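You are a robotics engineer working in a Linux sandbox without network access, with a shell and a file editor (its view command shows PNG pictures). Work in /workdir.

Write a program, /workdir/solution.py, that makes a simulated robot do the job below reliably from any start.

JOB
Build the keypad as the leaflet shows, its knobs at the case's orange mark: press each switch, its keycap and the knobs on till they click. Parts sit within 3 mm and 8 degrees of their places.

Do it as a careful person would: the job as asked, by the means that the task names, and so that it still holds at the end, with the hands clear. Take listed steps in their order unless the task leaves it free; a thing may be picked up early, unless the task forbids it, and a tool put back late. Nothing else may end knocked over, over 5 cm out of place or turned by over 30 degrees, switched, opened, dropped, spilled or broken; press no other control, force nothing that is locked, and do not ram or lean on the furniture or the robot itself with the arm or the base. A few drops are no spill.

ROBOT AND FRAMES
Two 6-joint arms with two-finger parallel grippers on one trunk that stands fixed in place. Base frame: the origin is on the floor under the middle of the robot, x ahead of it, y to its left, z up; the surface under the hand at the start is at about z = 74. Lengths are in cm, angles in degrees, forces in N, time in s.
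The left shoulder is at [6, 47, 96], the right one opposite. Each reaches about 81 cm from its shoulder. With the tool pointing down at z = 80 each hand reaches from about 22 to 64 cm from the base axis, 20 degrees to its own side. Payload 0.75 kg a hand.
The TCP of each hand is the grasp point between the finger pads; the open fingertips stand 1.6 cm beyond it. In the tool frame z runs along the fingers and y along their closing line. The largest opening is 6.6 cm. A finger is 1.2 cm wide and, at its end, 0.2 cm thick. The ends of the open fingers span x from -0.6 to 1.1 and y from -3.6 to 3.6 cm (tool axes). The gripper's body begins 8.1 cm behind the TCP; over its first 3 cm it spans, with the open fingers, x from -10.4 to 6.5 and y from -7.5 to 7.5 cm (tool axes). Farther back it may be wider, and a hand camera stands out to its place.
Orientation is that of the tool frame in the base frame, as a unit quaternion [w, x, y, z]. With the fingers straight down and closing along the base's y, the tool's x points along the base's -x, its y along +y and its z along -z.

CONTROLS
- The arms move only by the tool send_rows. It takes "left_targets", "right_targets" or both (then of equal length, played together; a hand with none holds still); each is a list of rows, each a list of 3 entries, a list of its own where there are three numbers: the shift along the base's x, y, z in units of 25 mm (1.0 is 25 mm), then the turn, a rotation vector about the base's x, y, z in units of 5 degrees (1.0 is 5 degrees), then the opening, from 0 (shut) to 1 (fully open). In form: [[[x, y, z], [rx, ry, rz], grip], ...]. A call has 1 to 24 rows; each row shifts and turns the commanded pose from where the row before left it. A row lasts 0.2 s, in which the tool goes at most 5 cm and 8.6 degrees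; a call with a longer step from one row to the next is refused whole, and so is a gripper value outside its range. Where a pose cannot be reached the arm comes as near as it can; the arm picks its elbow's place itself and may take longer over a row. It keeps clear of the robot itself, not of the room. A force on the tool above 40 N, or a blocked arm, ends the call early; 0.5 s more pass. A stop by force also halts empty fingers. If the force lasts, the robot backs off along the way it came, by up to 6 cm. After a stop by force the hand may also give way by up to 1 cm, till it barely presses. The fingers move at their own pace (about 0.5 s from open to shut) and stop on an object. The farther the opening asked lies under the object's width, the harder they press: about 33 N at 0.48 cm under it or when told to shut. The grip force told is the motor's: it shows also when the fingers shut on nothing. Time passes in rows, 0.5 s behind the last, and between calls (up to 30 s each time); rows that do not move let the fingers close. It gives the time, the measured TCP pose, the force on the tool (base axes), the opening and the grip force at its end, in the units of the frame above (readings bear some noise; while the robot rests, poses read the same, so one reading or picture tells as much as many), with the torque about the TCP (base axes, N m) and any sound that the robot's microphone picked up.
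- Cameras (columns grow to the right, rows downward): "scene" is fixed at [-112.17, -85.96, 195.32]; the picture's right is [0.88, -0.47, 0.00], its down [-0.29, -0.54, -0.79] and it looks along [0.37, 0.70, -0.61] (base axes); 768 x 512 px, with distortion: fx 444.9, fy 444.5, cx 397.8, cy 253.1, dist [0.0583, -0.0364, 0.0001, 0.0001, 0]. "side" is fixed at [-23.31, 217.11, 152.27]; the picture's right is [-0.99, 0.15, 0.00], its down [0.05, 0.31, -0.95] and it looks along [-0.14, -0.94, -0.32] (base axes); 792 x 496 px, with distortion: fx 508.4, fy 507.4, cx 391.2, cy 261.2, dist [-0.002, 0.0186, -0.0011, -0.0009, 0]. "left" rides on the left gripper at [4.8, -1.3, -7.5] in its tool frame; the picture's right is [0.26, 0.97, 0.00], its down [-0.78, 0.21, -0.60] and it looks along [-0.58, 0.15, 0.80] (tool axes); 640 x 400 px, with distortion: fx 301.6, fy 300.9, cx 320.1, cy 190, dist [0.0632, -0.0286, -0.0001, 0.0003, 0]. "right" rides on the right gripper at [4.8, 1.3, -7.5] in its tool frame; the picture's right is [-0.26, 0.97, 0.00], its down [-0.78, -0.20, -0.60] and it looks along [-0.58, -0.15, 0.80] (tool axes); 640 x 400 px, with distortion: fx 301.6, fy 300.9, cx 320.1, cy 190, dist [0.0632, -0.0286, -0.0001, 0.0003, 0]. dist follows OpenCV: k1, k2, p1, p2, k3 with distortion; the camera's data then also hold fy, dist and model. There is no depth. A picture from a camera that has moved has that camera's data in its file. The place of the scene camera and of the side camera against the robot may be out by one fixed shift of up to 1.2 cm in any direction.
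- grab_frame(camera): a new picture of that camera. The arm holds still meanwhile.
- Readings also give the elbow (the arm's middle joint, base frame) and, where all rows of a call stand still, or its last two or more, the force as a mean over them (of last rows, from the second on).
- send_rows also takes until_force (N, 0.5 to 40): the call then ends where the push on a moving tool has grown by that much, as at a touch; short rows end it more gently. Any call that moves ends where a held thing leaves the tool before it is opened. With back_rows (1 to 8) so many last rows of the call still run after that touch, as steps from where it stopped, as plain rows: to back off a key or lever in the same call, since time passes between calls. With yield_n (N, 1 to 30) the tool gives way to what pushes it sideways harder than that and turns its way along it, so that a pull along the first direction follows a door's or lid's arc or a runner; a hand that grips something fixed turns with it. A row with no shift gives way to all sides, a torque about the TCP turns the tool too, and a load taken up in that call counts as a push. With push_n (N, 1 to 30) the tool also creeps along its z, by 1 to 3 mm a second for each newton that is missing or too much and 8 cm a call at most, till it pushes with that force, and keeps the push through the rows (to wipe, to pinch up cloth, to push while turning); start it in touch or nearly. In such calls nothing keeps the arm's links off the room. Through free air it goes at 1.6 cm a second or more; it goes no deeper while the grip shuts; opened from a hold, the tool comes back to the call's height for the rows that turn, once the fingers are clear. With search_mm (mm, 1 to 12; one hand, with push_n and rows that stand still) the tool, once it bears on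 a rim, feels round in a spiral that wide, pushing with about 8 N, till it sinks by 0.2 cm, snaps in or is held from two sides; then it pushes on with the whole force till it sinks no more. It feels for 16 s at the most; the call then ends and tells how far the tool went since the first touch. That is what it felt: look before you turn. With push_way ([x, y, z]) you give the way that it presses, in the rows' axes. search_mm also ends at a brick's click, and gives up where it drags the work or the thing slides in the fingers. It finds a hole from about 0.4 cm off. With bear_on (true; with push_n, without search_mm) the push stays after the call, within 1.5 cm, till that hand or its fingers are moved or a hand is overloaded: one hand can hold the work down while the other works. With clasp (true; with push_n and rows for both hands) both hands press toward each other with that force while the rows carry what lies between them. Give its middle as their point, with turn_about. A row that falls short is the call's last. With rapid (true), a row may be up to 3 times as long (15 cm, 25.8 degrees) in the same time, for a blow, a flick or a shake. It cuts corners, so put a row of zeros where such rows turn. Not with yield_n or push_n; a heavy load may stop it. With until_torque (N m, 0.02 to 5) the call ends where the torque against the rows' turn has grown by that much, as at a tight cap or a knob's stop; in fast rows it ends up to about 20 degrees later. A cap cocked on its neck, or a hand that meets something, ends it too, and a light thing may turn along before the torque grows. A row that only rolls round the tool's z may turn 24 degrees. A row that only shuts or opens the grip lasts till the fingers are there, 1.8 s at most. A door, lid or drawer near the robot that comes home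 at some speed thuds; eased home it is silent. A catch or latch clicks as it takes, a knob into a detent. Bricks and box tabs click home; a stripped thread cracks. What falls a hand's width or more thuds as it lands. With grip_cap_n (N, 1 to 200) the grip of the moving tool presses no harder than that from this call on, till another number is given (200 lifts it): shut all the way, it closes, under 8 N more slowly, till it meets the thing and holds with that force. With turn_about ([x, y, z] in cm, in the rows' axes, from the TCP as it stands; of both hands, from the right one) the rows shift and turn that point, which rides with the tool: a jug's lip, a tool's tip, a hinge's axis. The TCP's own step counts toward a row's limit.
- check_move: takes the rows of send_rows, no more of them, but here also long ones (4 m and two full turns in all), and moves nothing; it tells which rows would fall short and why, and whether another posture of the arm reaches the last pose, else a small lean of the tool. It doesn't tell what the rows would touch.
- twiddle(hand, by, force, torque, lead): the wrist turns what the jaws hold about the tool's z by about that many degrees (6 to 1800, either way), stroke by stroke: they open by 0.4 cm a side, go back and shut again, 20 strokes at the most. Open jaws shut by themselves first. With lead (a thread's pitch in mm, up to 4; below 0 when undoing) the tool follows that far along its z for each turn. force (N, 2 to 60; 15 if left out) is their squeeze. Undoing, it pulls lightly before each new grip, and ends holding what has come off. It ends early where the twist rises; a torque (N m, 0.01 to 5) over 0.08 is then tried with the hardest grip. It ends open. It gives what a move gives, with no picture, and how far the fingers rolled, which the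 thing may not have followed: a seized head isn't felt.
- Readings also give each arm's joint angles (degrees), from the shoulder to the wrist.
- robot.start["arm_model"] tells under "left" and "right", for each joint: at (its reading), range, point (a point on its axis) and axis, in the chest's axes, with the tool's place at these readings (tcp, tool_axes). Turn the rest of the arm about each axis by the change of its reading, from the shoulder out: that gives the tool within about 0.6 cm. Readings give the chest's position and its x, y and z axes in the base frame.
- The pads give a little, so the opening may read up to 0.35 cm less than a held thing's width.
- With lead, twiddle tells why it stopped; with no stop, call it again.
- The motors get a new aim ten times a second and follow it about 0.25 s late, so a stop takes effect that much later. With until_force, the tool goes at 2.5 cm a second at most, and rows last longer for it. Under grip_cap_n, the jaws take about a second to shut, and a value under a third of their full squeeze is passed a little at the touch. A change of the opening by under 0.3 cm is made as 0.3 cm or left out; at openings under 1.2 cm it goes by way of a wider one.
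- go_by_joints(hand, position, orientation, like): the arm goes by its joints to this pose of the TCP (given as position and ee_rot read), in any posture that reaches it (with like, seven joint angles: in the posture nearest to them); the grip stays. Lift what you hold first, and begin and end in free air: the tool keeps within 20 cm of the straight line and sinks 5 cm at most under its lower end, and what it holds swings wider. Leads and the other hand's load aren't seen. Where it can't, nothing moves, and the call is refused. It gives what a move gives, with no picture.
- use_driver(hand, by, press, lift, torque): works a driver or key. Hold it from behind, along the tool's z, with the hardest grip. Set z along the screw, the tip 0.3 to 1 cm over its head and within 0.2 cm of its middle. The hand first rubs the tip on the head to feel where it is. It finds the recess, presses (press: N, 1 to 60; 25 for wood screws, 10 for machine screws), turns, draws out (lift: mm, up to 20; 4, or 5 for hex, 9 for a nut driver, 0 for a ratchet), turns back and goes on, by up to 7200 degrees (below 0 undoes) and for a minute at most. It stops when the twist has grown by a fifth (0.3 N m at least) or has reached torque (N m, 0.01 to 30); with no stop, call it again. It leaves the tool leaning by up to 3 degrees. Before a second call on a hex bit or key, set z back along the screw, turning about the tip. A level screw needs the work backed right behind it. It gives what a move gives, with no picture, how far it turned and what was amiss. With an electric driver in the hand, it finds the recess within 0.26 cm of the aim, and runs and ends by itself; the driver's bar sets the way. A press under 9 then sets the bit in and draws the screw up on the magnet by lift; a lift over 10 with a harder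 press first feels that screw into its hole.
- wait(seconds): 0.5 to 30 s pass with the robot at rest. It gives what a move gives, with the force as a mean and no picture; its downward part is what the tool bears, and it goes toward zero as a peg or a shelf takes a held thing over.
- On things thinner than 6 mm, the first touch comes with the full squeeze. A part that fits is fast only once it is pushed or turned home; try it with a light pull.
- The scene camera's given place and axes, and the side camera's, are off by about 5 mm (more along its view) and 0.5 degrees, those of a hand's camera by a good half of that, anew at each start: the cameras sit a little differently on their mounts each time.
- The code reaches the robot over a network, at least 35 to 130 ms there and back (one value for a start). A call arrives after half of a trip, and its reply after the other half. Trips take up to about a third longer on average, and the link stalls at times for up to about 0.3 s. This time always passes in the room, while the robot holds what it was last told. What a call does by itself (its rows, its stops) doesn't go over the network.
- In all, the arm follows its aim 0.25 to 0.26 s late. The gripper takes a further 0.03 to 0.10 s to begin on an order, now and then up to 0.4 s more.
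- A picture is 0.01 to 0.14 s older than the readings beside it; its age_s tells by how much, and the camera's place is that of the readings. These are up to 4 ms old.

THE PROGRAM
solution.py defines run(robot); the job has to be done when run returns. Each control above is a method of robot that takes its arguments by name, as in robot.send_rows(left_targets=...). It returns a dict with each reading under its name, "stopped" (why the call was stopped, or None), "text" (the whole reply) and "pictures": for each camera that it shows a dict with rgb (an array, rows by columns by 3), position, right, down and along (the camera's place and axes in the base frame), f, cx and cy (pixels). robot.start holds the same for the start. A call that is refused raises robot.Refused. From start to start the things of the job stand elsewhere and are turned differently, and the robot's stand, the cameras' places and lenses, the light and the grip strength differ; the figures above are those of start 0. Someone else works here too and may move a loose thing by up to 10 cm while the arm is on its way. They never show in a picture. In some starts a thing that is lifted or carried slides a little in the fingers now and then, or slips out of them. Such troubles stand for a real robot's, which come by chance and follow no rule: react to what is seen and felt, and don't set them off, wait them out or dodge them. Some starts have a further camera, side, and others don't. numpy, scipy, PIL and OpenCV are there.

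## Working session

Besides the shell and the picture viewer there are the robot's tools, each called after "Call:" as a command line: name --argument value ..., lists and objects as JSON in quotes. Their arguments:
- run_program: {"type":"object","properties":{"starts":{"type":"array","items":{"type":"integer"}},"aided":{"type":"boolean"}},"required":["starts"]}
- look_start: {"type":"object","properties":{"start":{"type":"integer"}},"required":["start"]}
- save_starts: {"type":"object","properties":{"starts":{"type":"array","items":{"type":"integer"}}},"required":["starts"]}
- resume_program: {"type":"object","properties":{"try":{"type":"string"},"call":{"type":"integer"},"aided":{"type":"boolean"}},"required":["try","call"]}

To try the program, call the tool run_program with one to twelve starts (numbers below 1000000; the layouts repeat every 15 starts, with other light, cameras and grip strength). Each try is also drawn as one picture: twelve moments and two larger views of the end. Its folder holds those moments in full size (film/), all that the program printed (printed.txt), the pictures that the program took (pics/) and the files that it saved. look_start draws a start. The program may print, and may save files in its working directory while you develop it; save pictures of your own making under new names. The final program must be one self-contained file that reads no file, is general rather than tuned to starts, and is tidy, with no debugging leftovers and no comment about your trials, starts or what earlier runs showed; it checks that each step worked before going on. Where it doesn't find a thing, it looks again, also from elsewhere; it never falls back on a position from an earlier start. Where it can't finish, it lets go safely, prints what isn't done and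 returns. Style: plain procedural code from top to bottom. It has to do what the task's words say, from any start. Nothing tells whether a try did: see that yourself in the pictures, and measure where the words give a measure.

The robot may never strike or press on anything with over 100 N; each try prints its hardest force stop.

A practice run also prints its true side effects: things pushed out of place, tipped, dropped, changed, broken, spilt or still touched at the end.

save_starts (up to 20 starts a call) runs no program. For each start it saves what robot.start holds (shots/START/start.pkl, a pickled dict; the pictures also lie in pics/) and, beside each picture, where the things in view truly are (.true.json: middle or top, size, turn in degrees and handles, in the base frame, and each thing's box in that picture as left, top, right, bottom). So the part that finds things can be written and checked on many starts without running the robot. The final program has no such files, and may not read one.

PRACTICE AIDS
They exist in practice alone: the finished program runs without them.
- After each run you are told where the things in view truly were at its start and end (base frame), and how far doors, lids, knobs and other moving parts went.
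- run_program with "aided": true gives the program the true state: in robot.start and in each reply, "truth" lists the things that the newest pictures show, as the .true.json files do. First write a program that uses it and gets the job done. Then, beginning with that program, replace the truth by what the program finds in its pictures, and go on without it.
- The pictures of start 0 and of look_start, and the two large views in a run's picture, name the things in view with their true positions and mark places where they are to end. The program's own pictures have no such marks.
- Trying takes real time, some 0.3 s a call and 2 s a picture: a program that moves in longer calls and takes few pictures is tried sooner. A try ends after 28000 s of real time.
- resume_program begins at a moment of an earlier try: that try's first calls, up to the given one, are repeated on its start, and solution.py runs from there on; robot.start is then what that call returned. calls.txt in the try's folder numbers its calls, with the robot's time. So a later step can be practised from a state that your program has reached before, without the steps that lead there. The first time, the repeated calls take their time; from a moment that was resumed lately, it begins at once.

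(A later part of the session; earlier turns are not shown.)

```bash
cd /workdir && cat p4.py
```

```text
# ---------------------------------------------------------------- finding things

# Where the right hand looks over the bench from: x, y, z, yaw and lean. The left hand mirrors it.
OVERVIEWS = ((42, -26, 97, -90, -25), (48, -26, 97, -45, -25), (37, -20, 95, 15, -12), (42, -18, 92, 90, -10),
             (42, -10, 97, 135, -25), (48, -10, 97, 180, -25), (48, -36, 95, 175, -25))
# Closer views for the calibration: yaw against the arm, lean and distance.
CLOSE_VIEWS = ((140, -5, 9), (100, -15, 11), (50, 0, 8), (0, 15, 8), (-10, -20, 11), (-60, -5, 8), (-140, -20, 9))


def fit_thing(views, thing, reach=1.0):
    """Corrects a thing's pose if the views show it within reach (cm) of where it is expected."""
    kind = thing["kind"]
    start = level(thing["pose"][:3, 3], yaw_of(thing["pose"])) if kind in SMALL else thing["pose"]
    stance = inv(start) @ thing["pose"]
    contours = outline_of(thing, stance, eye=inv(thing["pose"]) @ eye_of(views[0]))
    turn = 3 if kind not in SMALL else 0.01 if kind == "knob" and abs(stance[2, 2]) > 0.9 else 15
    pose, _ = max((search(views, contours, start @ level([0, 0, 0], yaw), [reach, reach, 0, 0, 0, turn])
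                   for yaw in ((0, 30, -30) if turn == 15 else (0,))), key=lambda found: found[1])
    pose, _ = search(views, contours, pose, [0.2, 0.2, 0, 0, 0, turn / 3])
    if tilt_of(pose) > 2.5:
        expected, loose = pose, [0.3, 3, 1]
    else:
        expected, loose = level(pose[:3, 3], yaw_of(pose)), [0.01] * 3 if kind in SMALL else [0.15, 0.3, 0.3]
    pose, support = refine(views, contours, pose, expected, [1, 1, *loose, turn])
    found = len(support) > 35 and support.mean() > (0.6 if is_tipped(thing) else 0.72)
    note("fit", thing["name"], found, n=len(support), sup=support.mean() if len(support) else 0, moved=(pose - start)[:3, 3], yaw=yaw_of(inv(start) @ pose), tilt=tilt_of(pose), show=(views[-1], contours, pose))
    if found:
        thing["pose"] = pose @ stance
    return found


def outline_of(thing, pose=np.eye(4), eye=None):
    """A thing's contours. Those of the case may be hidden by a part that fell on it."""
    if thing["kind"] != "case":
        return contours_of(thing, pose, eye=eye)
    fallen = [apply(inv(thing["pose"]) @ other["pose"], SOLIDS[other["kind"]][0]) for other in loose_things()
              if other["kind"] != "case" and gap_from(thing, spine_of(other, other["pose"])).min() < 1
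              and all(state["held"] is not other for state in HANDS.values())]
    return [(tone, solid, others + fallen) for tone, solid, others in keypad_contours()]


def built_solids(thing):
    return [apply(thing["seat"], solid) for solid in SOLIDS[thing["kind"]]] if thing["built"] else []


def keypad_contours():
    """The contours of the case with what is built in so far."""
    board, plate = built_solids(THINGS["board"]), built_solids(THINGS["plate"])
    if not board:
        return CONTOURS["case"]
    parts = [thing for thing in THINGS.values() if thing["built"] and thing["kind"] in SMALL]
    on_top = board[1:] + [solid for part in parts for solid in built_solids(part)[:2]]
    contours = union("dark", SOLIDS["case"], on_top + board[:1] + plate)
    if not plate:
        return contours + [(tone, solid + [0, 0, PAD_TOP], on_top + WALLS) for tone, solid, _ in CONTOURS["board"]]
    top = BOARD_TOP + PLATE_THICK
    contours += [("light", plate[0], on_top + WALLS), ("light", box(9, 2, [top]), on_top + [box(7, 3, [top])])]
    contours += [("dark", hole + [0, 0, BOARD_TOP], on_top) for hole in HOLES]
    for part in parts:
        around = [solid for other in parts if other is not part for solid in built_solids(other)[:2]] + board[1:]
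        contours += contours_of(part, part["seat"], around)
    return contours


def mosaic(views, height):
    """The bench from straight above, as it looks at this height, and the place of each pixel."""
    places = np.stack(np.meshgrid(*[np.arange(*ends, 0.25) for ends in BENCH.T], [height], indexing="ij"), -1)[:, :, 0]
    total, weights = np.full(places.shape, 1e-12), 1e-12
    for view in views:
        eye = eye_of(view)
        seen = apply(inv(eye), places)
        pixels, distance = project(view, seen.reshape(-1, 3)).reshape(*seen.shape[:2], 2), norm(seen, axis=2)
        weight = sample(view["clear"], pixels, cv2.INTER_NEAREST) * (seen[..., 2] > 0.6 * distance)
        weight = (weight * (eye[2, 3] - height) ** 6 / distance ** 8)[..., None]
        total, weights = total + weight * sample(view["image"], pixels), weights + weight
    return total / weights, places


def gap_to(solid, points):
    """How far points lie outside a solid's footprint."""
    low, high = solid.min(0)[:2], solid.max(0)[:2]
    return norm(np.maximum(np.maximum(low - points[..., :2], points[..., :2] - high), 0), axis=-1)


def gap_from(thing, points):
    flat = inv(level(thing["pose"][:3, 3], yaw_of(thing["pose"])))
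    return gap_to(apply(flat @ thing["pose"], SOLIDS[thing["kind"]][0]), apply(flat, points))


def loose_things():
    return [thing for thing in THINGS.values() if thing["pose"] is not None and not thing["built"]]


def room_at(points, but=None):
    """How far points are from the nearest thing on the bench."""
    return np.min([gap_from(thing, points) for thing in loose_things() if thing is not but]
                  + [np.full(points.shape[:-1], 99.0)], 0)


def likely_poses(views, thing, height):
    """The poses at this height whose outline the mosaic shows best: light for the plate, else dark."""
    kind = thing["kind"]
    image, places = mosaic(views, height + SOLIDS[kind][0][:, 2].max())
    image = np.minimum(image[..., 2], 1.4) if kind == "plate" else -np.clip(image.mean(2), 0.5, 0.85)
    hollow = box(8.1, 0.75, [0]) if kind == "plate" else SOLIDS["plate"][0] * THINGS["plate"]["built"]
    patch = np.stack(np.meshgrid(*[np.arange(-11, 11.1, 0.25)] * 2, [0], indexing="ij"), -1)[:, :, 0]
    yaws, scores = range(0, 180, 3), []
    for yaw in yaws:
        points = apply(level([0, 0, 0], -yaw), patch)
        gap = gap_to(SOLIDS[kind][0], points)
        inside = (gap == 0) & (gap_to(hollow, points) > 0)
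        outside = (gap < 1) & ~inside
        scores.append(cv2.filter2D(image, -1, inside / inside.sum() - outside / outside.sum()))
    best = np.max(scores, 0) * (kind == "plate" or room_at(places, THINGS["plate"]) > 1)
    for _ in range(3):
        peak = np.unravel_index(best.argmax(), best.shape)
        pose = level([*places[peak][:2], height], yaws[np.argmax(scores, 0)[peak]])
        best *= gap_from(dict(thing, pose=pose), places) > 1
        yield pose


def find_large(views, thing, pose):
    """Finds the case, the board or the plate near this pose, either way round. A part that fell may lie aslant."""
    kind, views, ends = thing["kind"], best_views(views, thing, pose), []
    spans = np.array([1.2, 1.2, 0, 0, 0, 3] if kind == "case" else [1.2, 1.2, 1, 15, 6, 3])
    for yaw in (0, 180):
        end = pose @ level([0, 0, 0], yaw)
        for scale in (1, 0.6, 0.3, 0.15):
            end, _ = search(views, outline_of(dict(thing, pose=end)), end, scale * spans, 2)
        # The mark, the squares and the holes tell one end from the other.
        ends.append(search(views, CONTOURS[kind][-1 if kind == "case" else 1:], end, [0.15, 0.15, 0, 0, 0, 0]))
    (_, worse), (pose, better) = sorted(ends, key=lambda end: end[1])
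    note("ends", kind, scores=[worse, better])
    trial = dict(thing, pose=pose)
    if better > worse + 0.1 and fit_thing(views, trial):
        thing["pose"] = trial["pose"]
    return thing["pose"] is not None


def spine_of(thing, pose):
    """Points along the length of a thing at this pose."""
    return apply(pose, [[x * SOLIDS[thing["kind"]][0][:, 0].max(), 0, 1] for x in np.linspace(-1, 1, 10)])


def sight_of(view, points):
    """How well a view shows these points."""
    seen = apply(inv(eye_of(view)), points)
    distances = norm(seen, axis=1)
    return (is_clear(view, project(view, seen)) * (seen[:, 2] > 0.6 * distances) / distances).mean()


def best_views(views, thing, pose):
    """The views that show a thing at this pose best."""
    return sorted(views, key=lambda view: -sight_of(view, spine_of(thing, pose)))[:1 if thing["kind"] in SMALL else 4]


def find_small_things(views):
    """Finds the switches on their holder, and the caps and knobs that stand on the table."""
    for mark in landmarks_in(views, 0.8):
        missing = [thing for thing in THINGS.values()
                   if thing["pose"] is None and (thing["kind"], thing["colour"]) == (mark["kind"], mark["colour"])]
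        if missing and room_at(mark["position"]) > 0.3:
            trial = dict(missing[0], pose=frame([*mark["position"][:2], HOLDER_TOP if mark["kind"] == "switch" else TABLE]))
            nearest = sorted(mark["spots"], key=lambda spot: spot["distance"])[:3]
            if fit_thing([spot["view"] for spot in nearest], trial, 0.4):
                missing[0]["pose"] = trial["pose"]


def still_there(views, thing):
    """Whether the views show a thing where it was last; if not, its place is unknown from now on."""
    if thing["pose"] is not None and not fit_thing(best_views(views, thing, thing["pose"]), thing):
        thing["pose"] = None
    return thing["pose"] is not None


def find_large_things(views):
    """Finds the board, the plate and the case in these views."""
    for name, heights in (("board", [TABLE]), ("plate", [REST_TOP, TABLE]), ("case", [TABLE])):
        thing = THINGS[name]
        if thing["built"] or still_there(views, thing):
            continue
        by_squares = [board_among(landmarks_in(views, 0.8))[1]] if name == "board" else []
        for pose in itertools.chain(by_squares, *[likely_poses(views, thing, height) for height in heights]):
            if pose is not None and find_large(views, thing, pose):
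                break


def viewpoint(hand, point, yaw, lean, distance):
    """A pose from which the hand's camera sees a point between the open fingers."""
    return pointing_down(point, bearing(hand, point) + yaw, lean) @ frame(distance * np.array([0.3, 0.1 * SIDE[hand], -0.95]))


def park(hand):
    home = pointing_down([32, -44 * SIDE[hand], 92], 0)
    if norm((hand_pose(hand) - home)[:3, 3]) > 6:
        rise(hand)
        travel(hand, home)


def take_turn(hand):
    """Clears the bench of the other hand, and brings this one up to travel."""
    park("left" if hand == "right" else "right")
    rise(hand)


def look_from(hand, pose):
    if norm((hand_pose(hand) - pose)[:2, 3]) > 2 or norm(turn_of(inv(pose) @ hand_pose(hand))) > radians(10):
        take_turn(hand)
        travel(hand, above(pose))
    glide(hand, pose)
    return look(hand)


def overview(hand, shift=(0, 0, 0)):
    """Views over the whole bench, taken that far from the usual places where the arm allows it."""
    take_turn(hand)
    for x, y, z, yaw, lean in OVERVIEWS:
        pose = pointing_down([x, y * SIDE[hand], z], yaw * SIDE[hand], lean)
        travel(hand, frame(shift) @ pose if leeway(hand, frame(shift) @ pose) > 1 else pose)
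        yield look(hand)


def close_views(point):
    """Views of a point from three sides, by the hand that has most ways to see it."""
    ways = {hand: np.array([viewpoint(hand, point, yaw, lean, 10) for yaw in range(0, 360, 20) for lean in range(-30, 46, 15)])
            for hand in SIDE}
    ways = {hand: poses[np.minimum(leeway(hand, poses), leeway(hand, above(poses))) > 0] for hand, poses in ways.items()}
    hand = max(ways, key=lambda hand: len(ways[hand]))
    eyes = (ways[hand] @ HANDS[hand]["camera"])[:, :3, 3]
    for side in (60, 180, 300) if len(eyes) else ():
        yield look_from(hand, ways[hand][norm(eyes - apply(level(point, side), [11, 0, 17]), axis=1).argmin()])


def miss_of(spot, point):
    """How far a spot's line of sight passes a point."""
    return norm(np.cross(apply(inv(eye_of(spot["view"])), point), spot["ray"]))


def stray_spots(view):
    """The spots of a view that no part with a known place accounts for."""
    known = [(thing["colour"], apply(seat_of(thing) if thing["built"] else thing["pose"], [0, 0, 0.7]))
             for thing in THINGS.values() if thing["kind"] in SMALL and thing["pose"] is not None]
    return [spot for spot in spots_in(view, False)
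            if all(colour != spot["colour"] or miss_of(spot, point) > 0.9 for colour, point in known)]


def crossing(origins, points):
    """Where the lines from these origins through these points meet; they may leave the height to the table."""
    ways = (points - origins) / norm(points - origins, axis=1, keepdims=True)
    across = np.eye(3) - ways[:, :, None] * ways[:, None]
    return np.linalg.solve(across.sum(0) + np.diag([0, 0, 0.02]),
                           np.einsum("nij,nj->i", across, origins) + [0, 0, 0.02 * (TABLE + 0.75)])


def try_stance(views, thing, middle, yaw, tilt):
    """How well the views bear out that a small part lies so: in all, for each contour point, and the corrected pose."""
    trial, fits = dict(thing, pose=tilted(thing, middle, yaw, tilt)), []
    for view in views:
        contours = contours_of(trial, frame(-middle) @ trial["pose"], eye=inv(trial["pose"]) @ eye_of(view))
        pose, score = search([view], contours, frame(middle), [0.6, 0.6, 0, 0, 0, 7])
        count = len(contour_points(view, inv(eye_of(view)) @ pose, contours)[0])
        fits.append((count * (score - 0.35), score, eye_of(view)[:3, 3], pose[:3, 3], yaw_of(pose)))
    merits, scores, eyes, middles, turns = map(np.array, zip(*fits))
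    return merits.sum(), scores.mean(), tilted(thing, crossing(eyes, middles), yaw + turns.mean(), tilt)


def examine(point, parts):
    """Looks closely whether one of these parts of one colour lies near a point, and which way up."""
    spots = []
    for view in close_views(point):
        near = [spot for spot in stray_spots(view) if spot["colour"] == parts[0]["colour"] and miss_of(spot, point) < 3]
        spots += sorted(near, key=lambda spot: miss_of(spot, point))[:1]
    parts = [part for part in parts if len(spots) > 1 and part["kind"] != ("cap" if is_brass(spots) else "knob")]
    if not parts:
        return
    origins, ways = sight_lines(spots)
    views, middle = [spot["view"] for spot in spots], crossing(origins, origins + ways)
    _, score, pose, part = max(((*try_stance(views, part, middle, yaw, tilt), part) for part in parts
                                for tilt in TILTS[part["kind"]] for yaw in range(0, 360 if tilt % 180 else 90, 15)),
                               key=lambda found: found[0])
    # A switch stands on its holder with its post in a hole.
    lift = min(TABLE - foot_of(part, pose), HOLDER_TOP - 0.2 * (tilt_of(pose) < 5) - foot_of(part, pose), key=abs)
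    note("examined", part["name"], score, len(spots), at=pose[:3, 3], tilt=tilt_of(pose), yaw=yaw_of(pose), lift=lift, show=(views[-1], contours_of(dict(part, pose=pose), eye=inv(pose) @ eye_of(views[-1])), pose))
    if score > 0.55:
        part["pose"] = raised(pose, lift if lift > -0.45 else 0)


def look_round():
    """Checks where all loose things are, each time from other places, and seeks those that are gone."""
    ROBOT["rounds"] += 1
    shift = apply(level([0, 0, 0], 137 * ROBOT["rounds"]), [min(2 * ROBOT["rounds"] - 2, 6), 0, 0])
    views = [view for hand in SIDE for view in overview(hand, shift)]
    for thing in loose_things():
        if thing["kind"] in SMALL:
            still_there(views, thing)
    find_large_things(views)
    if THINGS["case"]["pose"] is None:
        return
    landmarks = landmarks_from([spot for view in views for spot in stray_spots(view)], 2.0, 8)
    # The board's squares show through the plate, so what lies on the keypad comes last.
    for mark in sorted(landmarks, key=lambda mark: (gap_from(THINGS["case"], mark["position"]) < 1, -len(mark["spots"]))):
        missing = [thing for thing in THINGS.values() if thing["pose"] is None and thing["colour"] == mark["colour"]]
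        if missing:
            note("candidate", mark["colour"], len(mark["spots"]), at=mark["position"])
            examine(mark["position"], missing)
    note("found", [name for name, thing in THINGS.items() if thing["pose"] is None])


def survey():
    """Looks over the bench with both hands, calibrates them, and finds the things."""
    views = []
    for hand in ("left", "right"):
        own = list(overview(hand))
        fit_camera(hand, own)
        points = [mark["position"] for mark in landmarks_in(own, 3.0)]
        for yaw, lean, distance in CLOSE_VIEWS:
            for index, point in enumerate(points):
                pose = viewpoint(hand, np.r_[point[:2], REST_TOP + 1], yaw * SIDE[hand], lean, distance)
                if leeway(hand, pose) > 3:
                    points.append(points.pop(index))
                    travel(hand, pose)
                    own.append(look(hand))
                    break
        views += own
    calibrate([spot for view in views for spot in spots_in(view)])
    find_small_things(views)
    find_large_things(views)
    note("found", [name for name, thing in THINGS.items() if thing["pose"] is None])
```

```bash
cd /workdir && cat p5.py
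```

```text
# ---------------------------------------------------------------- planning grips
# A grip is the pose of the hand in the frame of the thing; the fingers close along the thing's y.

LEANS = range(-33, 46, 3)    # any farther, and the gripper's body comes too near the table
WIDTHS = {"case": 6.2, "board": 4.0, "plate": 4.0, "switch": 1.5, "cap": 1.75, "knob": 1.98}
GRIP_HEIGHTS = {"case": 0.3, "board": -0.12, "plate": -0.05, "switch": 0.7, "cap": 0.25, "knob": 0.5}
GRIP_PLACES = {"case": (0, 4, -4, 8, -8), "board": (0, 4, -4), "plate": (0, 4, -4)}
ASKEW = {"switch": (0, 8, -8), "cap": (0, 8, -8, 18, -18, 30, -30), "knob": range(0, 90, 15)}
SEAT_HEIGHTS = {"case": 0.0, "board": PAD_TOP, "plate": BOARD_TOP, "switch": BOARD_TOP, "cap": BOARD_TOP + 1.2, "knob": BOARD_TOP + 0.7}


def list_things():
    """The things of the job, in the leaflet's order."""
    entries = [(kind, kind, None, 0.0) for kind in ("case", "board", "plate")]
    entries += [(f"{colour} {kind}", kind, colour, x) for kind in ("switch", "cap") for colour, x in KEY_X.items()]
    entries += [(f"{which} knob", "knob", "yellow", x) for which, x in zip(("inner", "outer"), SHAFT_X)]
    THINGS.clear()
    for name, kind, colour, x in entries:
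        THINGS[name] = {"name": name, "kind": kind, "colour": colour, "seat": frame([x, 0, SEAT_HEIGHTS[kind]]),
                        "pose": None, "origin": None, "built": False, "done": False}


def seat_of(thing):
    return THINGS["case"]["pose"] @ thing["seat"]


def strain(hand, poses):
    """What it costs to come down to these poses: nothing if the hand is upright and far from the arm's limits,
    and endlessly much beyond them."""
    margin = np.min([leeway(hand, stop) for stop in (above(hover(poses)), raised(poses, 6), raised(poses, -1))], 0)
    lean = degrees(np.arctan2(-poses[..., 2, 0], -poses[..., 2, 2]))
    # With the camera underneath, a leaning hand sees its load from the side and judges it less well.
    costs = 6 * np.exp(-np.maximum(margin, 0) / 2.5) + np.maximum(lean / 17, -lean / 24) ** 2
    for x in (-10.9, 6) if THINGS["plate"]["built"] else ():
        body = (poses @ [x, 0, -9.7, 1])[..., :3]
        costs += 10 * np.maximum(KEYPAD_TOP + 0.5 - body[..., 2], 0) * (gap_from(THINGS["case"], body) < 4)
    return np.where((margin > 0) & (lean > LEANS[0] - 1) & (lean < LEANS[-1] + 1), costs, np.inf)


def pick_options(hand, thing):
    """The grips that the hand can take, each with the best of the poses that the thing may be taken to have, and with
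    its cost. A small part that lies level may be taken by any side, and askew: the fingers turn it square."""
    kind = thing["kind"]
    tilt = round(tilt_of(thing["pose"])) if kind in SMALL else 0
    rolls = (0, 8, -8) if kind == "switch" and not tilt else (0,)
    ways = list(itertools.product(GRIP_PLACES.get(kind, (0,)), rolls, (0, 180), LEANS))
    grips = np.array([frame([x, 0, 0], radians([roll, -tilt, 0])) @ pointing_down([0, 0, 0], yaw, lean)
                      for x, roll, yaw, lean in ways])
    grips[:, 2, 3] = MIDDLES[kind] if is_tipped(thing) else GRIP_HEIGHTS[kind] + 0.5 * abs(grips[:, 2, 0])
    turns = list(itertools.product(range(0, 360, 90), ASKEW[kind])) if kind in SMALL and tilt % 180 == 0 else [(0, 0)]
    poses = np.array([thing["pose"] @ level([0, 0, 0], quarter + askew) for quarter, askew in turns])
    sides = np.array([[x, y * (WIDTHS[kind] / 2 + 0.8), 0.7] for x in (-0.7, 0.7) for y in (-1, 1)])
    room = np.array([room_at(apply(pose, sides), thing).min() for pose in poses])
    costs = 30 * np.maximum(0.8 - room, 0) + [0 if kind == "knob" else abs(askew) / 3 for _, askew in turns]
    costs = costs[:, None] + strain(hand, poses[:, None] @ grips) + [3 * abs(x) + abs(roll) / 2 for x, roll, _, _ in ways]
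    possible = np.isfinite(costs).any(0)
    possible[0] = True    # there is always an option, if only at an endless cost
    return grips[possible], poses[costs.argmin(0)][possible], costs.min(0)[possible]


def carry_costs(hand, options, targets):
    """For each target pose and each grip: the cost of bringing the thing there."""
    grips, _, costs = options
    return costs + strain(hand, targets[:, None] @ grips)


def plan_carry(thing, targets, extra=0.0):
    """The cheapest way to bring a thing to one of these poses: cost, hand, grip, the thing's pose and the target."""
    plans = []
    for hand in SIDE:
        grips, poses, _ = options = pick_options(hand, thing)
        costs = carry_costs(hand, options, targets) + np.reshape(extra, (-1, 1))
        target, grip = np.unravel_index(costs.argmin(), costs.shape)
        plans.append((costs.min(), hand, grips[grip], poses[grip], targets[target]))
    return min(plans, key=lambda plan: plan[0])


def slide_poses(start, moves, share):
    """Where a thing is after a share of each of these moves: x and y in cm, and a turn in degrees."""
    poses = np.tile(start, (len(moves), 1, 1))
    poses[:, :3, :3] = Rotation.from_euler("z", share * moves[:, 2:], degrees=True).as_matrix() @ start[:3, :3]
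    poses[:, :2, 3] += share * moves[:, :2]
    return poses


def plan_case():
    """Chooses where to slide the case so that the hands can build well. Gives what that gains, the hand, the grip,
    the move (x, y and turn), the points that the case sweeps, and the caps and knobs that lie in its way."""
    case = THINGS["case"]
    start = level(case["pose"][:3, 3], yaw_of(case["pose"]))
    moves = np.array([[0, 0, 0]] + [[x - start[0, 3], y - start[1, 3], turn] for x in np.arange(27, 49, 1.5)
                                    for y in range(-8, 16, 2) for turn in range(-96, 97, 12)])
    rim = np.array([[x, y, 0, 1] for x in range(-10, 11, 2) for y in (-3.1, 0, 3.1)])
    stages = np.stack([slide_poses(start, moves, share) for share in np.linspace(0, 1, 13)], 1)
    swept = np.einsum("nsij,kj->nski", stages, rim)[..., :3]
    costs, in_way = np.where(swept[..., 0].min((1, 2)) > 21, 4 * np.maximum(23 - swept[:, -1, :, 0].min(1), 0) ** 2, np.inf), []
    parts = [thing for thing in loose_things() if thing is not case]
    for part in parts:
        gaps = gap_from(part, swept).min(2) - 1.2 * (part["kind"] == "switch")
        crowding = np.where(gaps.min(1) < min(1.2, gaps[0, 0] - 0.2), np.inf, 4 * np.maximum(3.5 - gaps[:, -1], 0) ** 2)
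        in_way.append((crowding > 12) & (part["kind"] in ("cap", "knob")))
        costs += np.where(in_way[-1], 12, crowding)
    free = np.isfinite(costs)
    for part in parts:
        own = [carry_costs(hand, pick_options(hand, part), stages[free, -1] @ part["seat"]).min(1) for hand in SIDE]
        costs[free] += np.minimum(np.min(own, 0), 16 if part["kind"] in ("cap", "knob") else 60)
    plans = []
    for hand in SIDE:
        options = pick_options(hand, case)
        total = costs[free, None] + carry_costs(hand, options, stages[free, -1])
        for stage in range(2, 12, 2):
            total[leeway(hand, stages[free, stage, None] @ options[0]) < 1] = np.inf
        move, grip = np.unravel_index(total.argmin(), total.shape)
        move = np.flatnonzero(free)[move]
        plans.append((min(costs[0], 999) - total.min(), hand, options[0][grip], moves[move], swept[move].reshape(-1, 3),
                      [part for part, blocks in zip(parts, in_way) if blocks[move]]))
    return max(plans, key=lambda plan: plan[0])


def free_places(thing, swept=()):
    """Places on the table where a small part can be put, clear of the other things, their stands and these points."""
    taken = [spine_of(other, other["origin"]) for other in THINGS.values()
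             if other["origin"] is not None and other["origin"][2, 3] > TABLE + 0.5] + list(swept)
    places = np.array([[x, y, TABLE] for x in range(27, 52, 3) for y in range(-30, 31, 3)])
    places = [place for place in places[room_at(places, thing) > 4]
              if all(norm((points - place)[:, :2], axis=1).min() > 5.5 for points in taken)]
    if not places:
        raise Trouble(f"there is no free place for the {thing['name']}")
    return places


def lying(thing, place, yaw, tilt):
    """The pose of a small part that touches the table at this place."""
    pose = tilted(thing, place, yaw, tilt)
    return raised(pose, TABLE - foot_of(thing, pose))


def plan_aside(thing, seat, swept=()):
    """The cheapest way to bring a small part to a free place, and from there to its seat."""
    places = free_places(thing, swept)
    onward = [plan_carry(dict(thing, pose=lying(thing, place, 0, 0)), seat[None])[0] for place in places]
    targets = np.array([lying(thing, place, yaw, 0) for place in places for yaw in range(0, 360, 30)])
    return plan_carry(thing, targets, np.repeat(onward, 12) + 0.02 * norm((targets - thing["pose"])[:, :2, 3], axis=1))


def plan_righting(thing):
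    """The best way to lay a tipped part down nearer to upright. From 30 degrees it drops onto its foot by itself;
    where one move can't turn it that far, it is laid so that the next one can."""
    targets, extra = [], []
    for place, yaw in itertools.product(free_places(thing), range(0, 360, 30)):
        middle = place + [0, 0, 0.8]
        takes = np.array([pointing_down(middle, yaw + 180, 42), pointing_down(middle, yaw, -30)])
        onward = min(min(strain(hand, takes).min() for hand in SIDE), 35)
        for tilt in (10, 20, 30, 80, 95, 110, 140, 170):
            targets.append(lying(thing, place, yaw, tilt))
            extra.append(0.02 * norm(place - thing["pose"][:3, 3]) + ((tilt / 12) ** 2 if tilt < 45 else onward + (50 if tilt < 125 else 100)))
    return plan_carry(thing, np.array(targets), extra)


def plan_press(top):
    """The hand that presses best on this place, its pose in the place's frame, and the point of its tips that touches."""
    plans = []
    for hand, yaw, lean in itertools.product(SIDE, range(0, 360, 30), range(-24, 25, 6)):
        corner = np.array([0.4 * np.sign(lean), 0, 0])
        spot = pointing_down([0, 0, 0], yaw, lean) @ frame(-corner)
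        way = inv(HANDS[hand]["aim"]) @ top @ spot
        cost = strain(hand, raised(top @ spot, -2)) + (lean / 8) ** 2 + 0.02 * norm(way[:3, 3]) + 0.5 * norm(turn_of(way))
        plans.append((cost, hand, spot, corner))
    return min(plans, key=lambda plan: plan[0])[1:]
```

```bash
cd /workdir && cat p6.py
```

```text
# ---------------------------------------------------------------- picking and placing

# How far above its seat a part first meets what it goes into.
ENTRIES = {"board": 0.7, "plate": 0.55, "switch": 0.55, "cap": 0.4, "knob": 1.0}


def confirm(view, thing):
    if not still_there([view], thing):
        raise Trouble(f"the {thing['name']} isn't where it was")


def fit_held(view, thing):
    """Measures how a thing sits in the fingers. It can turn only about the place where they pinch it."""
    state, hand_at = HANDS[view["hand"]], true_pose(view["hand"], view["joints"])
    if not holds(view["hand"], thing):
        raise Trouble(f"the {thing['name']} has left the fingers")
    pinch = frame(state["grip"][:3, 3])
    contours = contours_of(thing, inv(pinch), eye=state["grip"] @ state["camera"])
    expected = hand_at @ inv(state["grip"]) @ pinch
    if thing["kind"] == "plate":    # in the hand's shadow its rim is no lighter than the table
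        contours = contours[1:]
    roll = {"switch": 6, "plate": 0.5}.get(thing["kind"], 1)
    doubt = [0.15, 0.04, 0.06, roll, 1.5, 1] if thing["kind"] in SMALL else [0.5, 0.05, 0.15, roll, 3, 0.5]
    pose, _ = search([view], contours, expected, [0.4, 0.1, 0.1, 2 * roll, 0, 0] if thing["kind"] in SMALL else [0.5, 0, 0.3, 0, 8, 0])
    pose, support = refine([view], contours, pose, expected, doubt)
    note("held", thing["name"], n=len(support), sup=support.mean(), d=np.r_[(inv(expected) @ pose)[:3, 3], degrees(turn_of(inv(expected) @ pose))], tilt=tilt_of(pose), show=(view, contours, pose))
    if len(support) > 15 and support.mean() > 0.6:
        state["grip"] = pinch @ inv(pose) @ hand_at
    state["load"] = [apply(inv(state["grip"]), solid) for solid in SOLIDS[thing["kind"]]]
    return without_load(view)


def without_load(view):
    state = HANDS[view["hand"]]
    blank_out(view, inv(state["camera"]), state["load"])
    return view


def holds(hand, thing):
    return abs(reading(hand, "gripper_width") - WIDTHS[thing["kind"]] + 0.1) < 0.35


def pick(hand, thing, grip, taken_as):
    state = HANDS[hand]
    turned = inv(thing["pose"]) @ taken_as
    state["opening"] = WIDEST
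    confirm(look_from(hand, hover(taken_as @ grip)), thing)
    state["opening"] = min(np.ptp(apply(inv(turned), SOLIDS[thing["kind"]][0])[:, 1]) + 1.0, WIDEST)
    thing["origin"] = thing["pose"] @ turned
    descend(hand, thing["origin"] @ grip, np.zeros(3), 0.11 if thing["kind"] == "switch" else 0.16)
    # Fingers that snap shut on a switch jolt its neighbours off the holder.
    set_fingers(hand, 0, grip_cap_n=4)
    set_fingers(hand, 0, grip_cap_n=200)
    note("grip", thing["name"], width=reading(hand, "gripper_width"), lean=degrees(np.arcsin(-grip[2, 0])))
    if not holds(hand, thing):
        let_go(hand)
        raise Trouble(f"the fingers missed the {thing['name']}")
    state.update(held=thing, grip=frame((inv(thing["origin"]) @ hand_pose(hand) - grip)[:3, 3] * [1, 0, 1]) @ grip)
    return fit_held(look(hand), thing)


def let_go(hand, room=1.4):
    HANDS[hand].update(held=None, load=[])
    set_fingers(hand, reading(hand, "gripper_width") + room)
    rise(hand)
    set_fingers(hand, WIDEST)


def slide_case(hand, grip, move):
    case = THINGS["case"]
    pick(hand, case, grip, case["pose"])
    poses = [slide_poses(case["pose"], move[None], share)[0] @ HANDS[hand]["grip"]
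             for share in np.r_[0, eased(int(6 + max(1.5 * norm(move[:2]), abs(move[2]) / 3)))]]
    joints = joints_for(hand, np.array(poses)) + radians(SLIDING_LEAD)
    play(hand, joint_path(hand, joints[0], 3) + [forward(hand, angles) for angles in joints])
    push(hand, read_joints(hand), -3)
    reached = hand_pose(hand) @ inv(HANDS[hand]["grip"])
    case["pose"] = level([*reached[:2, 3], TABLE], yaw_of(reached))
    let_go(hand)
    confirm(look(hand), case)


def lower(hand, target, entry, tolerance):
    """Lowers what the hand holds toward a target pose, lined up by this height above it, till it rests.
    Gives how far above the target that is."""
    grip = HANDS[hand]["grip"]
    point, goal = inv(grip)[:3, 3], target[:3, 3]
    descend(hand, raised(target @ grip, entry + 0.2), point, tolerance)
    for _ in range(6):
        miss = goal - apply(hand_pose(hand), point)
        if ROBOT["sounds"] or miss[2] > 0.15 or reading(hand, "ft_force")[2] > 8:
            break
        steer(hand, np.r_[np.clip(miss[:2], -0.15, 0.15), np.clip(miss[2], -0.7, -0.3)])
    note("sunk", _, at=apply(inv(target) @ hand_pose(hand), point), f=reading(hand, "ft_force"))
    return apply(hand_pose(hand), point)[2] - goal[2]


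def snapped():
    return ROBOT["sounds"][-1:] in (["snap"], ["click"])


def goes_in(hand, thing, target):
    """Tries to set a part in. A cap or a knob would topple from its stem, so it is pressed on while it is held."""
    height = lower(hand, target, ENTRIES[thing["kind"]], 0.11)
    if thing["kind"] not in ("cap", "knob"):
        return height < ENTRIES[thing["kind"]] - 0.12
    for _ in range(6 if height < 0.7 * ENTRIES[thing["kind"]] else 0):
        if not snapped() and reading(hand, "ft_force")[2] < 19:
            steer(hand, np.array([0, 0, -0.25]))
    note("onstem", snapped(), at=(inv(target) @ hand_pose(hand) @ inv(HANDS[hand]["grip"]))[:3, 3], f=reading(hand, "ft_force"))
    return snapped()


def put_down(hand, thing, target):
    fit_held(look_from(hand, hover(target @ HANDS[hand]["grip"])), thing)
    lower(hand, target, 0.4, 0.12 if thing["kind"] == "switch" and foot_of(thing, target) > TABLE + 0.4 else 0.5)
    thing["pose"] = None if thing["kind"] in SMALL else target
    let_go(hand)
    if thing["kind"] in SMALL:
        examine(apply(target, [0, 0, 0.7]), [thing])
    else:
        confirm(look_from(hand, hover(target @ HANDS[hand]["grip"])), thing)


def move_aside(thing, plan):
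    cost, hand, grip, taken_as, target = plan
    note("aside", thing["name"], cost, hand, at=target[:3, 3], tilt=tilt_of(target), yaw=yaw_of(target))
    if np.isinf(cost):
        raise Trouble(f"the {thing['name']} is out of reach")
    pick(hand, thing, grip, taken_as)
    rise(hand)
    put_down(hand, thing, target)


def sits(view, thing):
    """Whether a view shows a part in its place on the keypad."""
    kind, seat = thing["kind"], seat_of(thing)
    around = [solid for other in THINGS.values() for solid in built_solids(other)[:2]
              if other["kind"] in SMALL and other["seat"][0, 3] != thing["seat"][0, 3]]
    contours = contours_of(thing, around=[apply(inv(thing["seat"]), solid) for solid in (around if kind in SMALL else WALLS)])
    turn = 8 if kind in ("switch", "cap") else 0.1 if kind == "knob" else 1
    pose, _ = search([view], contours, seat, [0.3, 0.3, 0, 0, 0, turn])
    pose, support = refine([view], contours, pose, seat, [0.3, 0.3, 0.05, 0.3, 0.3, turn])
    corners = SOLIDS[kind][0]
    farthest = norm(apply(pose, corners) - apply(seat, corners), axis=1).max()
    note("home", thing["name"], n=len(support), sup=support.mean(), d=np.r_[(inv(seat) @ pose)[:3, 3], degrees(turn_of(inv(seat) @ pose))], far=farthest, show=(view, contours, pose))
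    return len(support) > 15 and support.mean() > 0.72 and farthest < 0.3


def check_seat(hand, thing, spot):
    """Makes sure that a part sits in its place; the case may have given way a little under it."""
    view = look_from(hand, hover(THINGS["case"]["pose"] @ spot))
    if sits(view, thing):
        return
    if fit_thing([view], THINGS["case"]) and sits(view, thing):
        return
    thing.update(built=False, pose=raised(seat_of(thing), 0.3))
    if thing["kind"] in SMALL:
        thing["pose"] = None
        examine(apply(seat_of(thing), [0, 0, 0.7]), [thing])
        thing["built"] = (thing["pose"] is not None and tilt_of(thing["pose"]) < 5
                          and norm((thing["pose"] - seat_of(thing))[:3, 3]) < 0.4)
    if not thing["built"]:
        raise Trouble(f"the {thing['name']} doesn't sit in its place")


def look_past_load(hand, thing, view):
    """The board and the plate hide the case below them, so the hand moves aside to see that it is still there."""
    case = THINGS["case"]
    rim = apply(case["pose"], [[x, y, 1] for x in range(-10, 11, 2) for y in (-3, 3)])
    poses = [above(seat_of(thing) @ level([x, y, 0], yaw) @ HANDS[hand]["grip"])
             for x in range(-12, 13, 4) for y in range(-12, 13, 4) for yaw in (-30, 0, 30)]
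    poses = [pose for pose in poses if leeway(hand, pose) > 0]
    poses.sort(key=lambda pose: -sight_of(dict(view, joints=joints_for(hand, pose)), rim))
    for pose in poses[:9:4]:
        rise(hand)
        travel(hand, pose)
        if fit_thing([without_load(look(hand))], dict(case), 0.6):
            return
    case["pose"] = None
    raise Trouble("the case isn't where it was")


def within_reach(hand, target):
    """A target for what the hand holds, tilted a little if the thing has turned in the fingers and the arm needs that."""
    tilts = np.array(list(itertools.product(range(-9, 10, 3), range(-9, 10, 3), [0])))
    targets = np.array([target @ frame(turn=radians(tilt)) for tilt in tilts])
    margin = np.minimum(*[leeway(hand, raised(targets @ HANDS[hand]["grip"], height)) for height in (0, 5)])
    return targets[(norm(tilts, axis=1) - 5 * np.minimum(margin, 0)).argmin()]


def fit_in(hand, thing):
    state, case = HANDS[hand], THINGS["case"]
    spot = thing["seat"] @ state["grip"]
    for nudge in (0, 0, 0.12, -0.12):
        rise(hand)
        ROBOT["sounds"].clear()
        view = fit_held(look_from(hand, hover(case["pose"] @ spot)), thing)
        if thing["kind"] in SMALL:
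            confirm(view, case)
        if goes_in(hand, thing, within_reach(hand, seat_of(thing) @ frame([nudge, 0, 0]))):
            break
    else:
        raise Trouble(f"the {thing['name']} doesn't go in")
    thing["built"] = True
    let_go(hand, 2.5)
    check_seat(hand, thing, spot)
    thing["done"] = thing["kind"] not in SMALL or snapped()


def press(thing):
    """Presses a part home with the shut fingertips."""
    case = THINGS["case"]
    top = thing["seat"] @ frame([0, 0, 0.1 + max(solid[:, 2].max() for solid in SOLIDS[thing["kind"]])])
    hand, spot, corner = plan_press(case["pose"] @ top)
    HANDS[hand]["opening"] = WIDEST
    confirm(look_from(hand, hover(case["pose"] @ top @ spot)), case)
    HANDS[hand]["opening"] = 0
    descend(hand, raised(case["pose"] @ top @ spot, 0.3), corner, 0.17)
    steer(hand, np.array([0, 0, -0.65]))
    joints = read_joints(hand)
    log = []
    for force in range(3, 25, 2):
        push(hand, joints, force, 3)
        log.append(reading(hand, "ft_force")[2])
        if snapped() or norm(reading(hand, "ft_force")) > 31:
            break
    note("pressed", thing["name"], ROBOT["sounds"][:], fz=np.round(log).astype(int), f=reading(hand, "ft_force"), at=apply(inv(case["pose"] @ top) @ hand_pose(hand), corner))
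    push(hand, joints, 0)
    rise(hand)
    set_fingers(hand, WIDEST)
    check_seat(hand, thing, top @ spot)
    thing["done"] = snapped()


def place_case():
    """The case is too heavy to lift, so it is slid to where both hands reach it well."""
    case = THINGS["case"]
    gain, hand, grip, move, swept, in_way = plan_case()
    note("slide", gain, hand, move, [part["name"] for part in in_way])
    if gain < 8:
        case["done"] = True
    elif in_way:
        seat = slide_poses(case["pose"], move[None], 1)[0] @ in_way[0]["seat"]
        move_aside(in_way[0], plan_aside(in_way[0], seat, [swept]))
    else:
        slide_case(hand, grip, move)


def recover(hand):
    """Brings a hand back into free air. What it still holds goes back, or on a free place if it is small."""
    thing = HANDS[hand]["held"]
    if thing and not holds(hand, thing):
        thing["pose"] = None
    if not thing or thing["pose"] is None or thing["kind"] == "case":
        let_go(hand)
    rise(hand)
    take_command(hand)
    if HANDS[hand]["held"]:
        places = free_places(thing) if thing["kind"] in SMALL else []
        targets = np.array([thing["origin"]] + [lying(thing, place, yaw, 0) for place in places for yaw in range(0, 360, 30)])
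        put_down(hand, thing, targets[strain(hand, targets @ HANDS[hand]["grip"]).argmin()])


def unload(hand):
    """Lowers a hand till what it holds rests on whatever lies below, and lets go."""
    HANDS[hand]["held"]["pose"] = None
    for _ in range(30):
        if reading(hand, "ft_force")[2] < 8 and hand_pose(hand)[2, 3] > TABLE + 0.8:
            steer(hand, np.array([0, 0, -0.7]))
    let_go(hand)


def advance(thing):
    """Takes the next step toward building a part in."""
    case = THINGS["case"]
    missing = [name for name, other in THINGS.items() if other["pose"] is None]
    if len(missing) == len(THINGS):
        return survey()
    if "case" in missing or thing["name"] in missing or (missing and not ROBOT["rounds"]):
        return look_round()
    if thing["built"]:
        return press(thing)
    if not case["done"]:
        return place_case()
    if is_tipped(thing):
        return move_aside(thing, plan_righting(thing))
    seat = seat_of(thing)
    cost, hand, grip, taken_as, _ = plan_carry(thing, seat[None])
    note("plan", thing["name"], cost, hand)
    if cost > 4 and thing["kind"] in SMALL:
        detour = plan_aside(thing, seat)
        if detour[0] < cost + (2 if thing["origin"] is None and thing["kind"] != "switch" else -12):
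            return move_aside(thing, detour)
    if np.isinf(cost):
        case["done"] = False
        raise Trouble(f"the {thing['name']} is out of reach")
    if thing["kind"] in SMALL:
        pick(hand, thing, grip, taken_as)
    else:
        confirm(look_from(hand, hover(seat @ grip)), case)
        look_past_load(hand, thing, pick(hand, thing, grip, taken_as))
    fit_in(hand, thing)


def succeeds(step, subject):
    """Takes a step, and tells whether it went without trouble."""
    try:
        step(subject)
    except (Trouble, ROBOT["robot"].Refused) as trouble:
        note("TROUBLE", str(trouble))
        return False
    return True


def build_in(thing):
    """Works on a part till it is built in, or till that has taken too many steps. The hands end empty."""
    note("begin", thing["name"])
    for _ in range(18):
        if not succeeds(advance, thing):
            hand = ROBOT["hand"]
            if not any(succeeds(recover, hand) for _ in range(3)) and HANDS[hand]["held"]:
                succeeds(unload, hand)
        if thing["done"]:
            return True
    return False


def run(robot):
    ROBOT.update(robot=robot, reply=robot.start, sounds=[], hand="right", rounds=0)
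    list_things()
    for hand in SIDE:
        wake(hand)
    for hand in SIDE:
        succeeds(take_command, hand)
    parts = [thing for thing in THINGS.values() if thing["kind"] != "case"]
    for part in parts:
        if not build_in(part):
            break
    for hand in SIDE:
        succeeds(park, hand)
    left = [part["name"] for part in parts if not part["done"]]
    print("Not built in: " + ", ".join(left) if left else "The keypad is built.")
```

```bash
cd /workdir && cat ev.py nt.py off.py; for s in 60 72; do ls -la runs/043_start$s; tail -5 runs/043_start$s/calls.txt; cat runs/043_start$s/printed.txt | cut -c1-600; done
```

```text
# python ev.py PREFIX... : events and troubles of runs
import sys,mkn,numpy as np
from nt import line
for name,d in mkn.notes(sys.argv[1:]):
    cur=''; out=[]
    for i,x in enumerate(d['notes']):
        a=x['a']
        if a[0]=='begin': cur=a[1]
        if a[0]=='TROUBLE': out.append('#%d %s: T %s'%(i,cur,a[1][:50]))
        if a[0]=='EVENT' and (a[3] or a[2]!='snap'): out.append('#%d %s: %s %s %s'%(i,cur,a[1],a[2] or '',(a[3] or '').split(':')[-1][:28]))
        if a[0]=='held':
            v=x['k']['d']
            if np.abs(v[:3]).max()>.2 or abs(v[4])>3: out.append('#%d %s held %s'%(i,a[1],np.round(v,1)))
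    T=d['notes'][-1]['state'][1]
    print(name,'t=%d'%d['notes'][-1]['t'],'last:',cur,'|',' | '.join(out[:int(__import__('os').environ.get('N',8))]))
# python nt.py RUN [regex] [from] [to] : print notes
import sys,re,numpy as np,lg
np.set_printoptions(precision=2,suppress=True,linewidth=200)
def fm(v):
    if isinstance(v,(float,np.floating)): return '%.2f'%v
    if isinstance(v,(list,tuple,np.ndarray)): return '['+' '.join(fm(x) for x in v)+']'
    return str(v)
TN=lambda n:{'case':'keypad case','board':'keypad board','plate':'switch plate'}.get(n) or ('brass knob' if 'knob' in n else n.replace(' switch',' key switch').replace(' cap',' keycap'))
def rel(d,n,name):
    c=None;ts=[]
    for e in d['log'][:n]:
        tr=e['r'].get('truth') or []
        c=next((t for t in tr if t['name']=='keypad case'),c); ts=[t for t in tr if t['name']==TN(name)] or ts
    if not c: return ''
    o='case '+fm(c['centre'][:2])+' %d '%c['yaw']
    for t in ts:
        z=(complex(*t['centre'][:2])-complex(*c['centre'][:2]))*np.exp(-1j*np.radians(c['yaw'])); o+=fm([z.real,z.imag,*t['foot_top_z']])+' yaw %d tilt %d '%((t['yaw']-c['yaw']+180)%360-180,t['tilt'])
    return o
def line(d,i):
    x=d['notes'][i]; s='#%d c%d '%(i,x['n'])+' '.join(map(fm,x['a']))+' '+' '.join(k+'='+fm(v) for k,v in x['k'].items() if k!='show' and fm(v))
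    return s+(rel(d,x['n'],x['a'][1]) if x['a'][0]=='truth' else '')
if __name__=='__main__':
    d,P=lg.load(sys.argv[1]); A=sys.argv[2:]+[None]*3
    for i in range(len(d['notes']))[int(A[1] or 0):int(A[2]) if A[2] else None]:
        s=line(d,i)
        if re.search(A[0] or '',s): print(s)
# offline harness
import sys,glob,pickle,time
src=''.join(open(f).read() for f in sorted(glob.glob('/workdir/p[0-9].py')))
exec(compile(src,'/workdir/all.py','exec')); open('/workdir/all.py','w').write(src)
import lg
def note(*a,**k): pass
from dv import zoom,tile
np.set_printoptions(precision=2,suppress=True,linewidth=200)
def begin(start):
    ROBOT.update(reply=start); out=[]
    for h in SIDE:
        out.append(wake(h))
    return out
def mkview(p):
    ROBOT['reply']=p['r']; v=view_from(p['h'],p['pic']); v['truth']=p['truth']; return v
def vec(T): return np.r_[T[:3,3],degrees(turn_of(T))]
def over(view,items,at=None,rad=2,size=370,gamma=.7,text=''):
    E=inv(eye_of(view)); pts=[(project(view,apply(E@T,contour_points(view,E@T,c)[0])),(0,255,0) if k%2==0 else (255,0,255)) for k,(c,T) in enumerate(items)]
    if at is None: b=(0,0,640,400)
    else: X=apply(E,[at]); u=np.clip(project(view,X)[0],0,[640,400]); r=min(300,300*rad/max(X[0,2],1)); b=(u[0]-r,u[1]-r,u[0]+r,u[1]+r)
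    im=zoom(view['lens']['rgb'],b,size/(b[2]-b[0]),pts=pts,gamma=gamma,ticks=False); cv2.putText(im,text,(3,14),0,.45,(0,255,255)); return im
def truths(V):
    T={}
    for v in V:
        for t in v['truth'] or []:
            n=t['name']; T[n+str(t['centre']) if 'knob' in n else n]=t
    return T
def marks(T):
    M=[]
    for n,t in T.items():
        if 'keycap' in n or 'key switch' in n: M.append((n.split()[0],'cap' if 'cap' in n else 'switch',np.array(t['centre'])))
        if 'knob' in n: M.append(('yellow','knob',np.array(t['centre'])))
        if n=='keypad board': M+=[(c,'square',apply(level(t['centre'],t['yaw']),[-7.4+2.2*i,0,-.7])) for i,c in enumerate(COLOURS)]
    return M
def survey_of(run):
    d,P=lg.load(run); begin(d['start']); V=[mkview(p) for p in P]; S=[s for v in V for s in spots_in(v)]; calibrate(S); return V,S,truths(V)
def truecal(S,T,verbose=True,sag=False):
    M=marks(T); obs={h:[] for h in SIDE}
    for m in landmarks_from(S,1.5):
        e,k,X=min((norm(m['position']-X),k,tuple(X)) for c,k,X in M if c==m['colour'])
        if e<2.5 and k!='knob':
            for s in m['spots']: obs[s['view']['hand']].append((s,np.r_[X[:2],SPOT_HEIGHTS[k]]))
    db=np.r_[radians([3]*6+[.3]*3),.2,.2,.2,1,1,1,.01,.01]
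    for h in SIDE:
        st=HANDS[h]; sp=[o[0] for o in obs[h]]; X=np.array([o[1] for o in obs[h]])
        def f(v):
            p=v*db; st.update(offsets=p[:6],camera=frame(turn=p[6:9])@st['mount'],shift=p[9:12]); o,w=sight_lines(sp); return np.r_[np.cross(apply(frame(p[12:15],[*p[15:],0]),X-shoulder(h))+shoulder(h)-o,w).ravel()/.05,v]
        s=least_squares(f,np.zeros(17),loss='soft_l1'); r=f(s.x)
        if verbose: print('  true',h,degrees(st['offsets']),st['shift'],degrees(s.x*db)[6:9],'base',(s.x*db)[12:15],degrees(s.x*db)[15:],'res',np.percentile(norm(r[:-17].reshape(-1,3),axis=1)*.05,[50,90]),len(sp))
def things_true(S,T):
    "truth things moved into the calibrated frame"
    M=marks(T); A=[];B=[]
    for m in landmarks_from(S,.8):
        e,k,X=min((norm(m['position']-X),k,tuple(X)) for c,k,X in M if c==m['colour'])
        if e<2 and len(m['spots'])>2 and k!='knob': A.append(X[:2]); B.append(m['position'][:2])
    A=np.array(A)@[1,1j];B=np.array(B)@[1,1j]; r=np.vdot(A-A.mean(),B-B.mean()); r/=abs(r); t=B.mean()-r*A.mean(); G=level([t.real,t.imag,0],degrees(np.angle(r))); out=[]
    for n,t in T.items():
        for key,kind,z in(('keycap','cap',74),('key switch','switch',HOLDER_TOP),('knob','knob',74),('keypad case','case',74),('keypad board','board',75.8),('switch plate','plate',75.8),('switch holder','holder',74)):
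            if key in n: out.append(dict(kind=kind,colour=n.split()[0],pose=G@level([*t['centre'][:2],z],t['yaw'])))
    return out,G
def cached(run):
    import os
    f=f'/tmp/cal_{run}.pkl'; d,P=lg.load(run); begin(d['start']); V=[mkview(p) for p in P]; S=[s for v in V for s in spots_in(v)]
    if os.path.exists(f): HANDS.update(pickle.load(open(f,'rb')))
    else: calibrate(S); pickle.dump(HANDS,open(f,'wb'))
    return V,S,truths(V)
RUNS=('015_start0','015_start1','015_start3','015_start22')
def state_at(run,note_i):
    import copy
    d,P=lg.load(run); H,T=copy.deepcopy(d['notes'][note_i]['state']); HANDS.update(H); list_things()
    for k in THINGS: THINGS[k].update({a:b for a,b in T[k].items() if a!='seat'})
    return d,P
def views_in(P,a,b): return [mkview(p) for p in P if a<=p['i']<b]
total 1296
drwxr-xr-x  4 agent agent    4096 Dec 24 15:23 .
drwxr-xr-x 89 agent agent    4096 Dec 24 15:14 ..
-rw-r--r--  1 agent agent    3246 Jan  1  1970 calls.txt
drwxr-xr-x  2 agent agent    4096 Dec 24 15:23 film
-rw-r--r--  1 agent agent 1225041 Jan  1  1970 film.png
drwxr-xr-x  2 agent agent    4096 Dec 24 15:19 pics
-rw-r--r--  1 agent agent       0 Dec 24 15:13 printed.txt
-rw-r--r--  1 agent agent   76946 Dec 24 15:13 solution.py
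160 258.5 s send_rows
161 262.3 s send_rows
162 263.3 s send_rows
163 264.4 s wait
164 264.5 s grab_frame
total 1264
drwxr-xr-x  4 agent agent    4096 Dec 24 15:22 .
drwxr-xr-x 89 agent agent    4096 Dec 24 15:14 ..
-rw-r--r--  1 agent agent    2471 Jan  1  1970 calls.txt
drwxr-xr-x  2 agent agent    4096 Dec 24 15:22 film
-rw-r--r--  1 agent agent 1193033 Jan  1  1970 film.png
drwxr-xr-x  2 agent agent    4096 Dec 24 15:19 pics
-rw-r--r--  1 agent agent       0 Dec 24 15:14 printed.txt
-rw-r--r--  1 agent agent   76946 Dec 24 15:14 solution.py
122 197.1 s send_rows
123 200.8 s send_rows
124 201.8 s send_rows
125 202.8 s wait
126 202.9 s grab_frame
```

```bash
cd /workdir && python nt.py runs/043_start61/ . 0 400 2>&1 | cut -c1-220 | head -50; nproc; free -g
```

```text
Traceback (most recent call last):
  File "/workdir/nt.py", line 23, in <module>
    d,P=lg.load(sys.argv[1]); A=sys.argv[2:]+[None]*3
        ~~~~~~~^^^^^^^^^^^^^
  File "/workdir/lg.py", line 4, in load
    d=pickle.load(open(sorted(glob.glob(f'runs/{run}log.pkl' if run.endswith('/') else f'runs/{run}*/log.pkl'))[0],'rb')); last=d['start']; P=[]
                       ~~~~~~~~~~~~~~~~~~~~~~~~~~~~~~~~~~~~~~~~~~~~~~~~~~~~~~~~~~~~~~~~~~~~~~~~~~~~~~~~~~~~~~~~^^^
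IndexError: list index out of range
2
               total        used        free      shared  buff/cache   available
Mem:               3           0           3           0           0           3
Swap:              0           0           0
```

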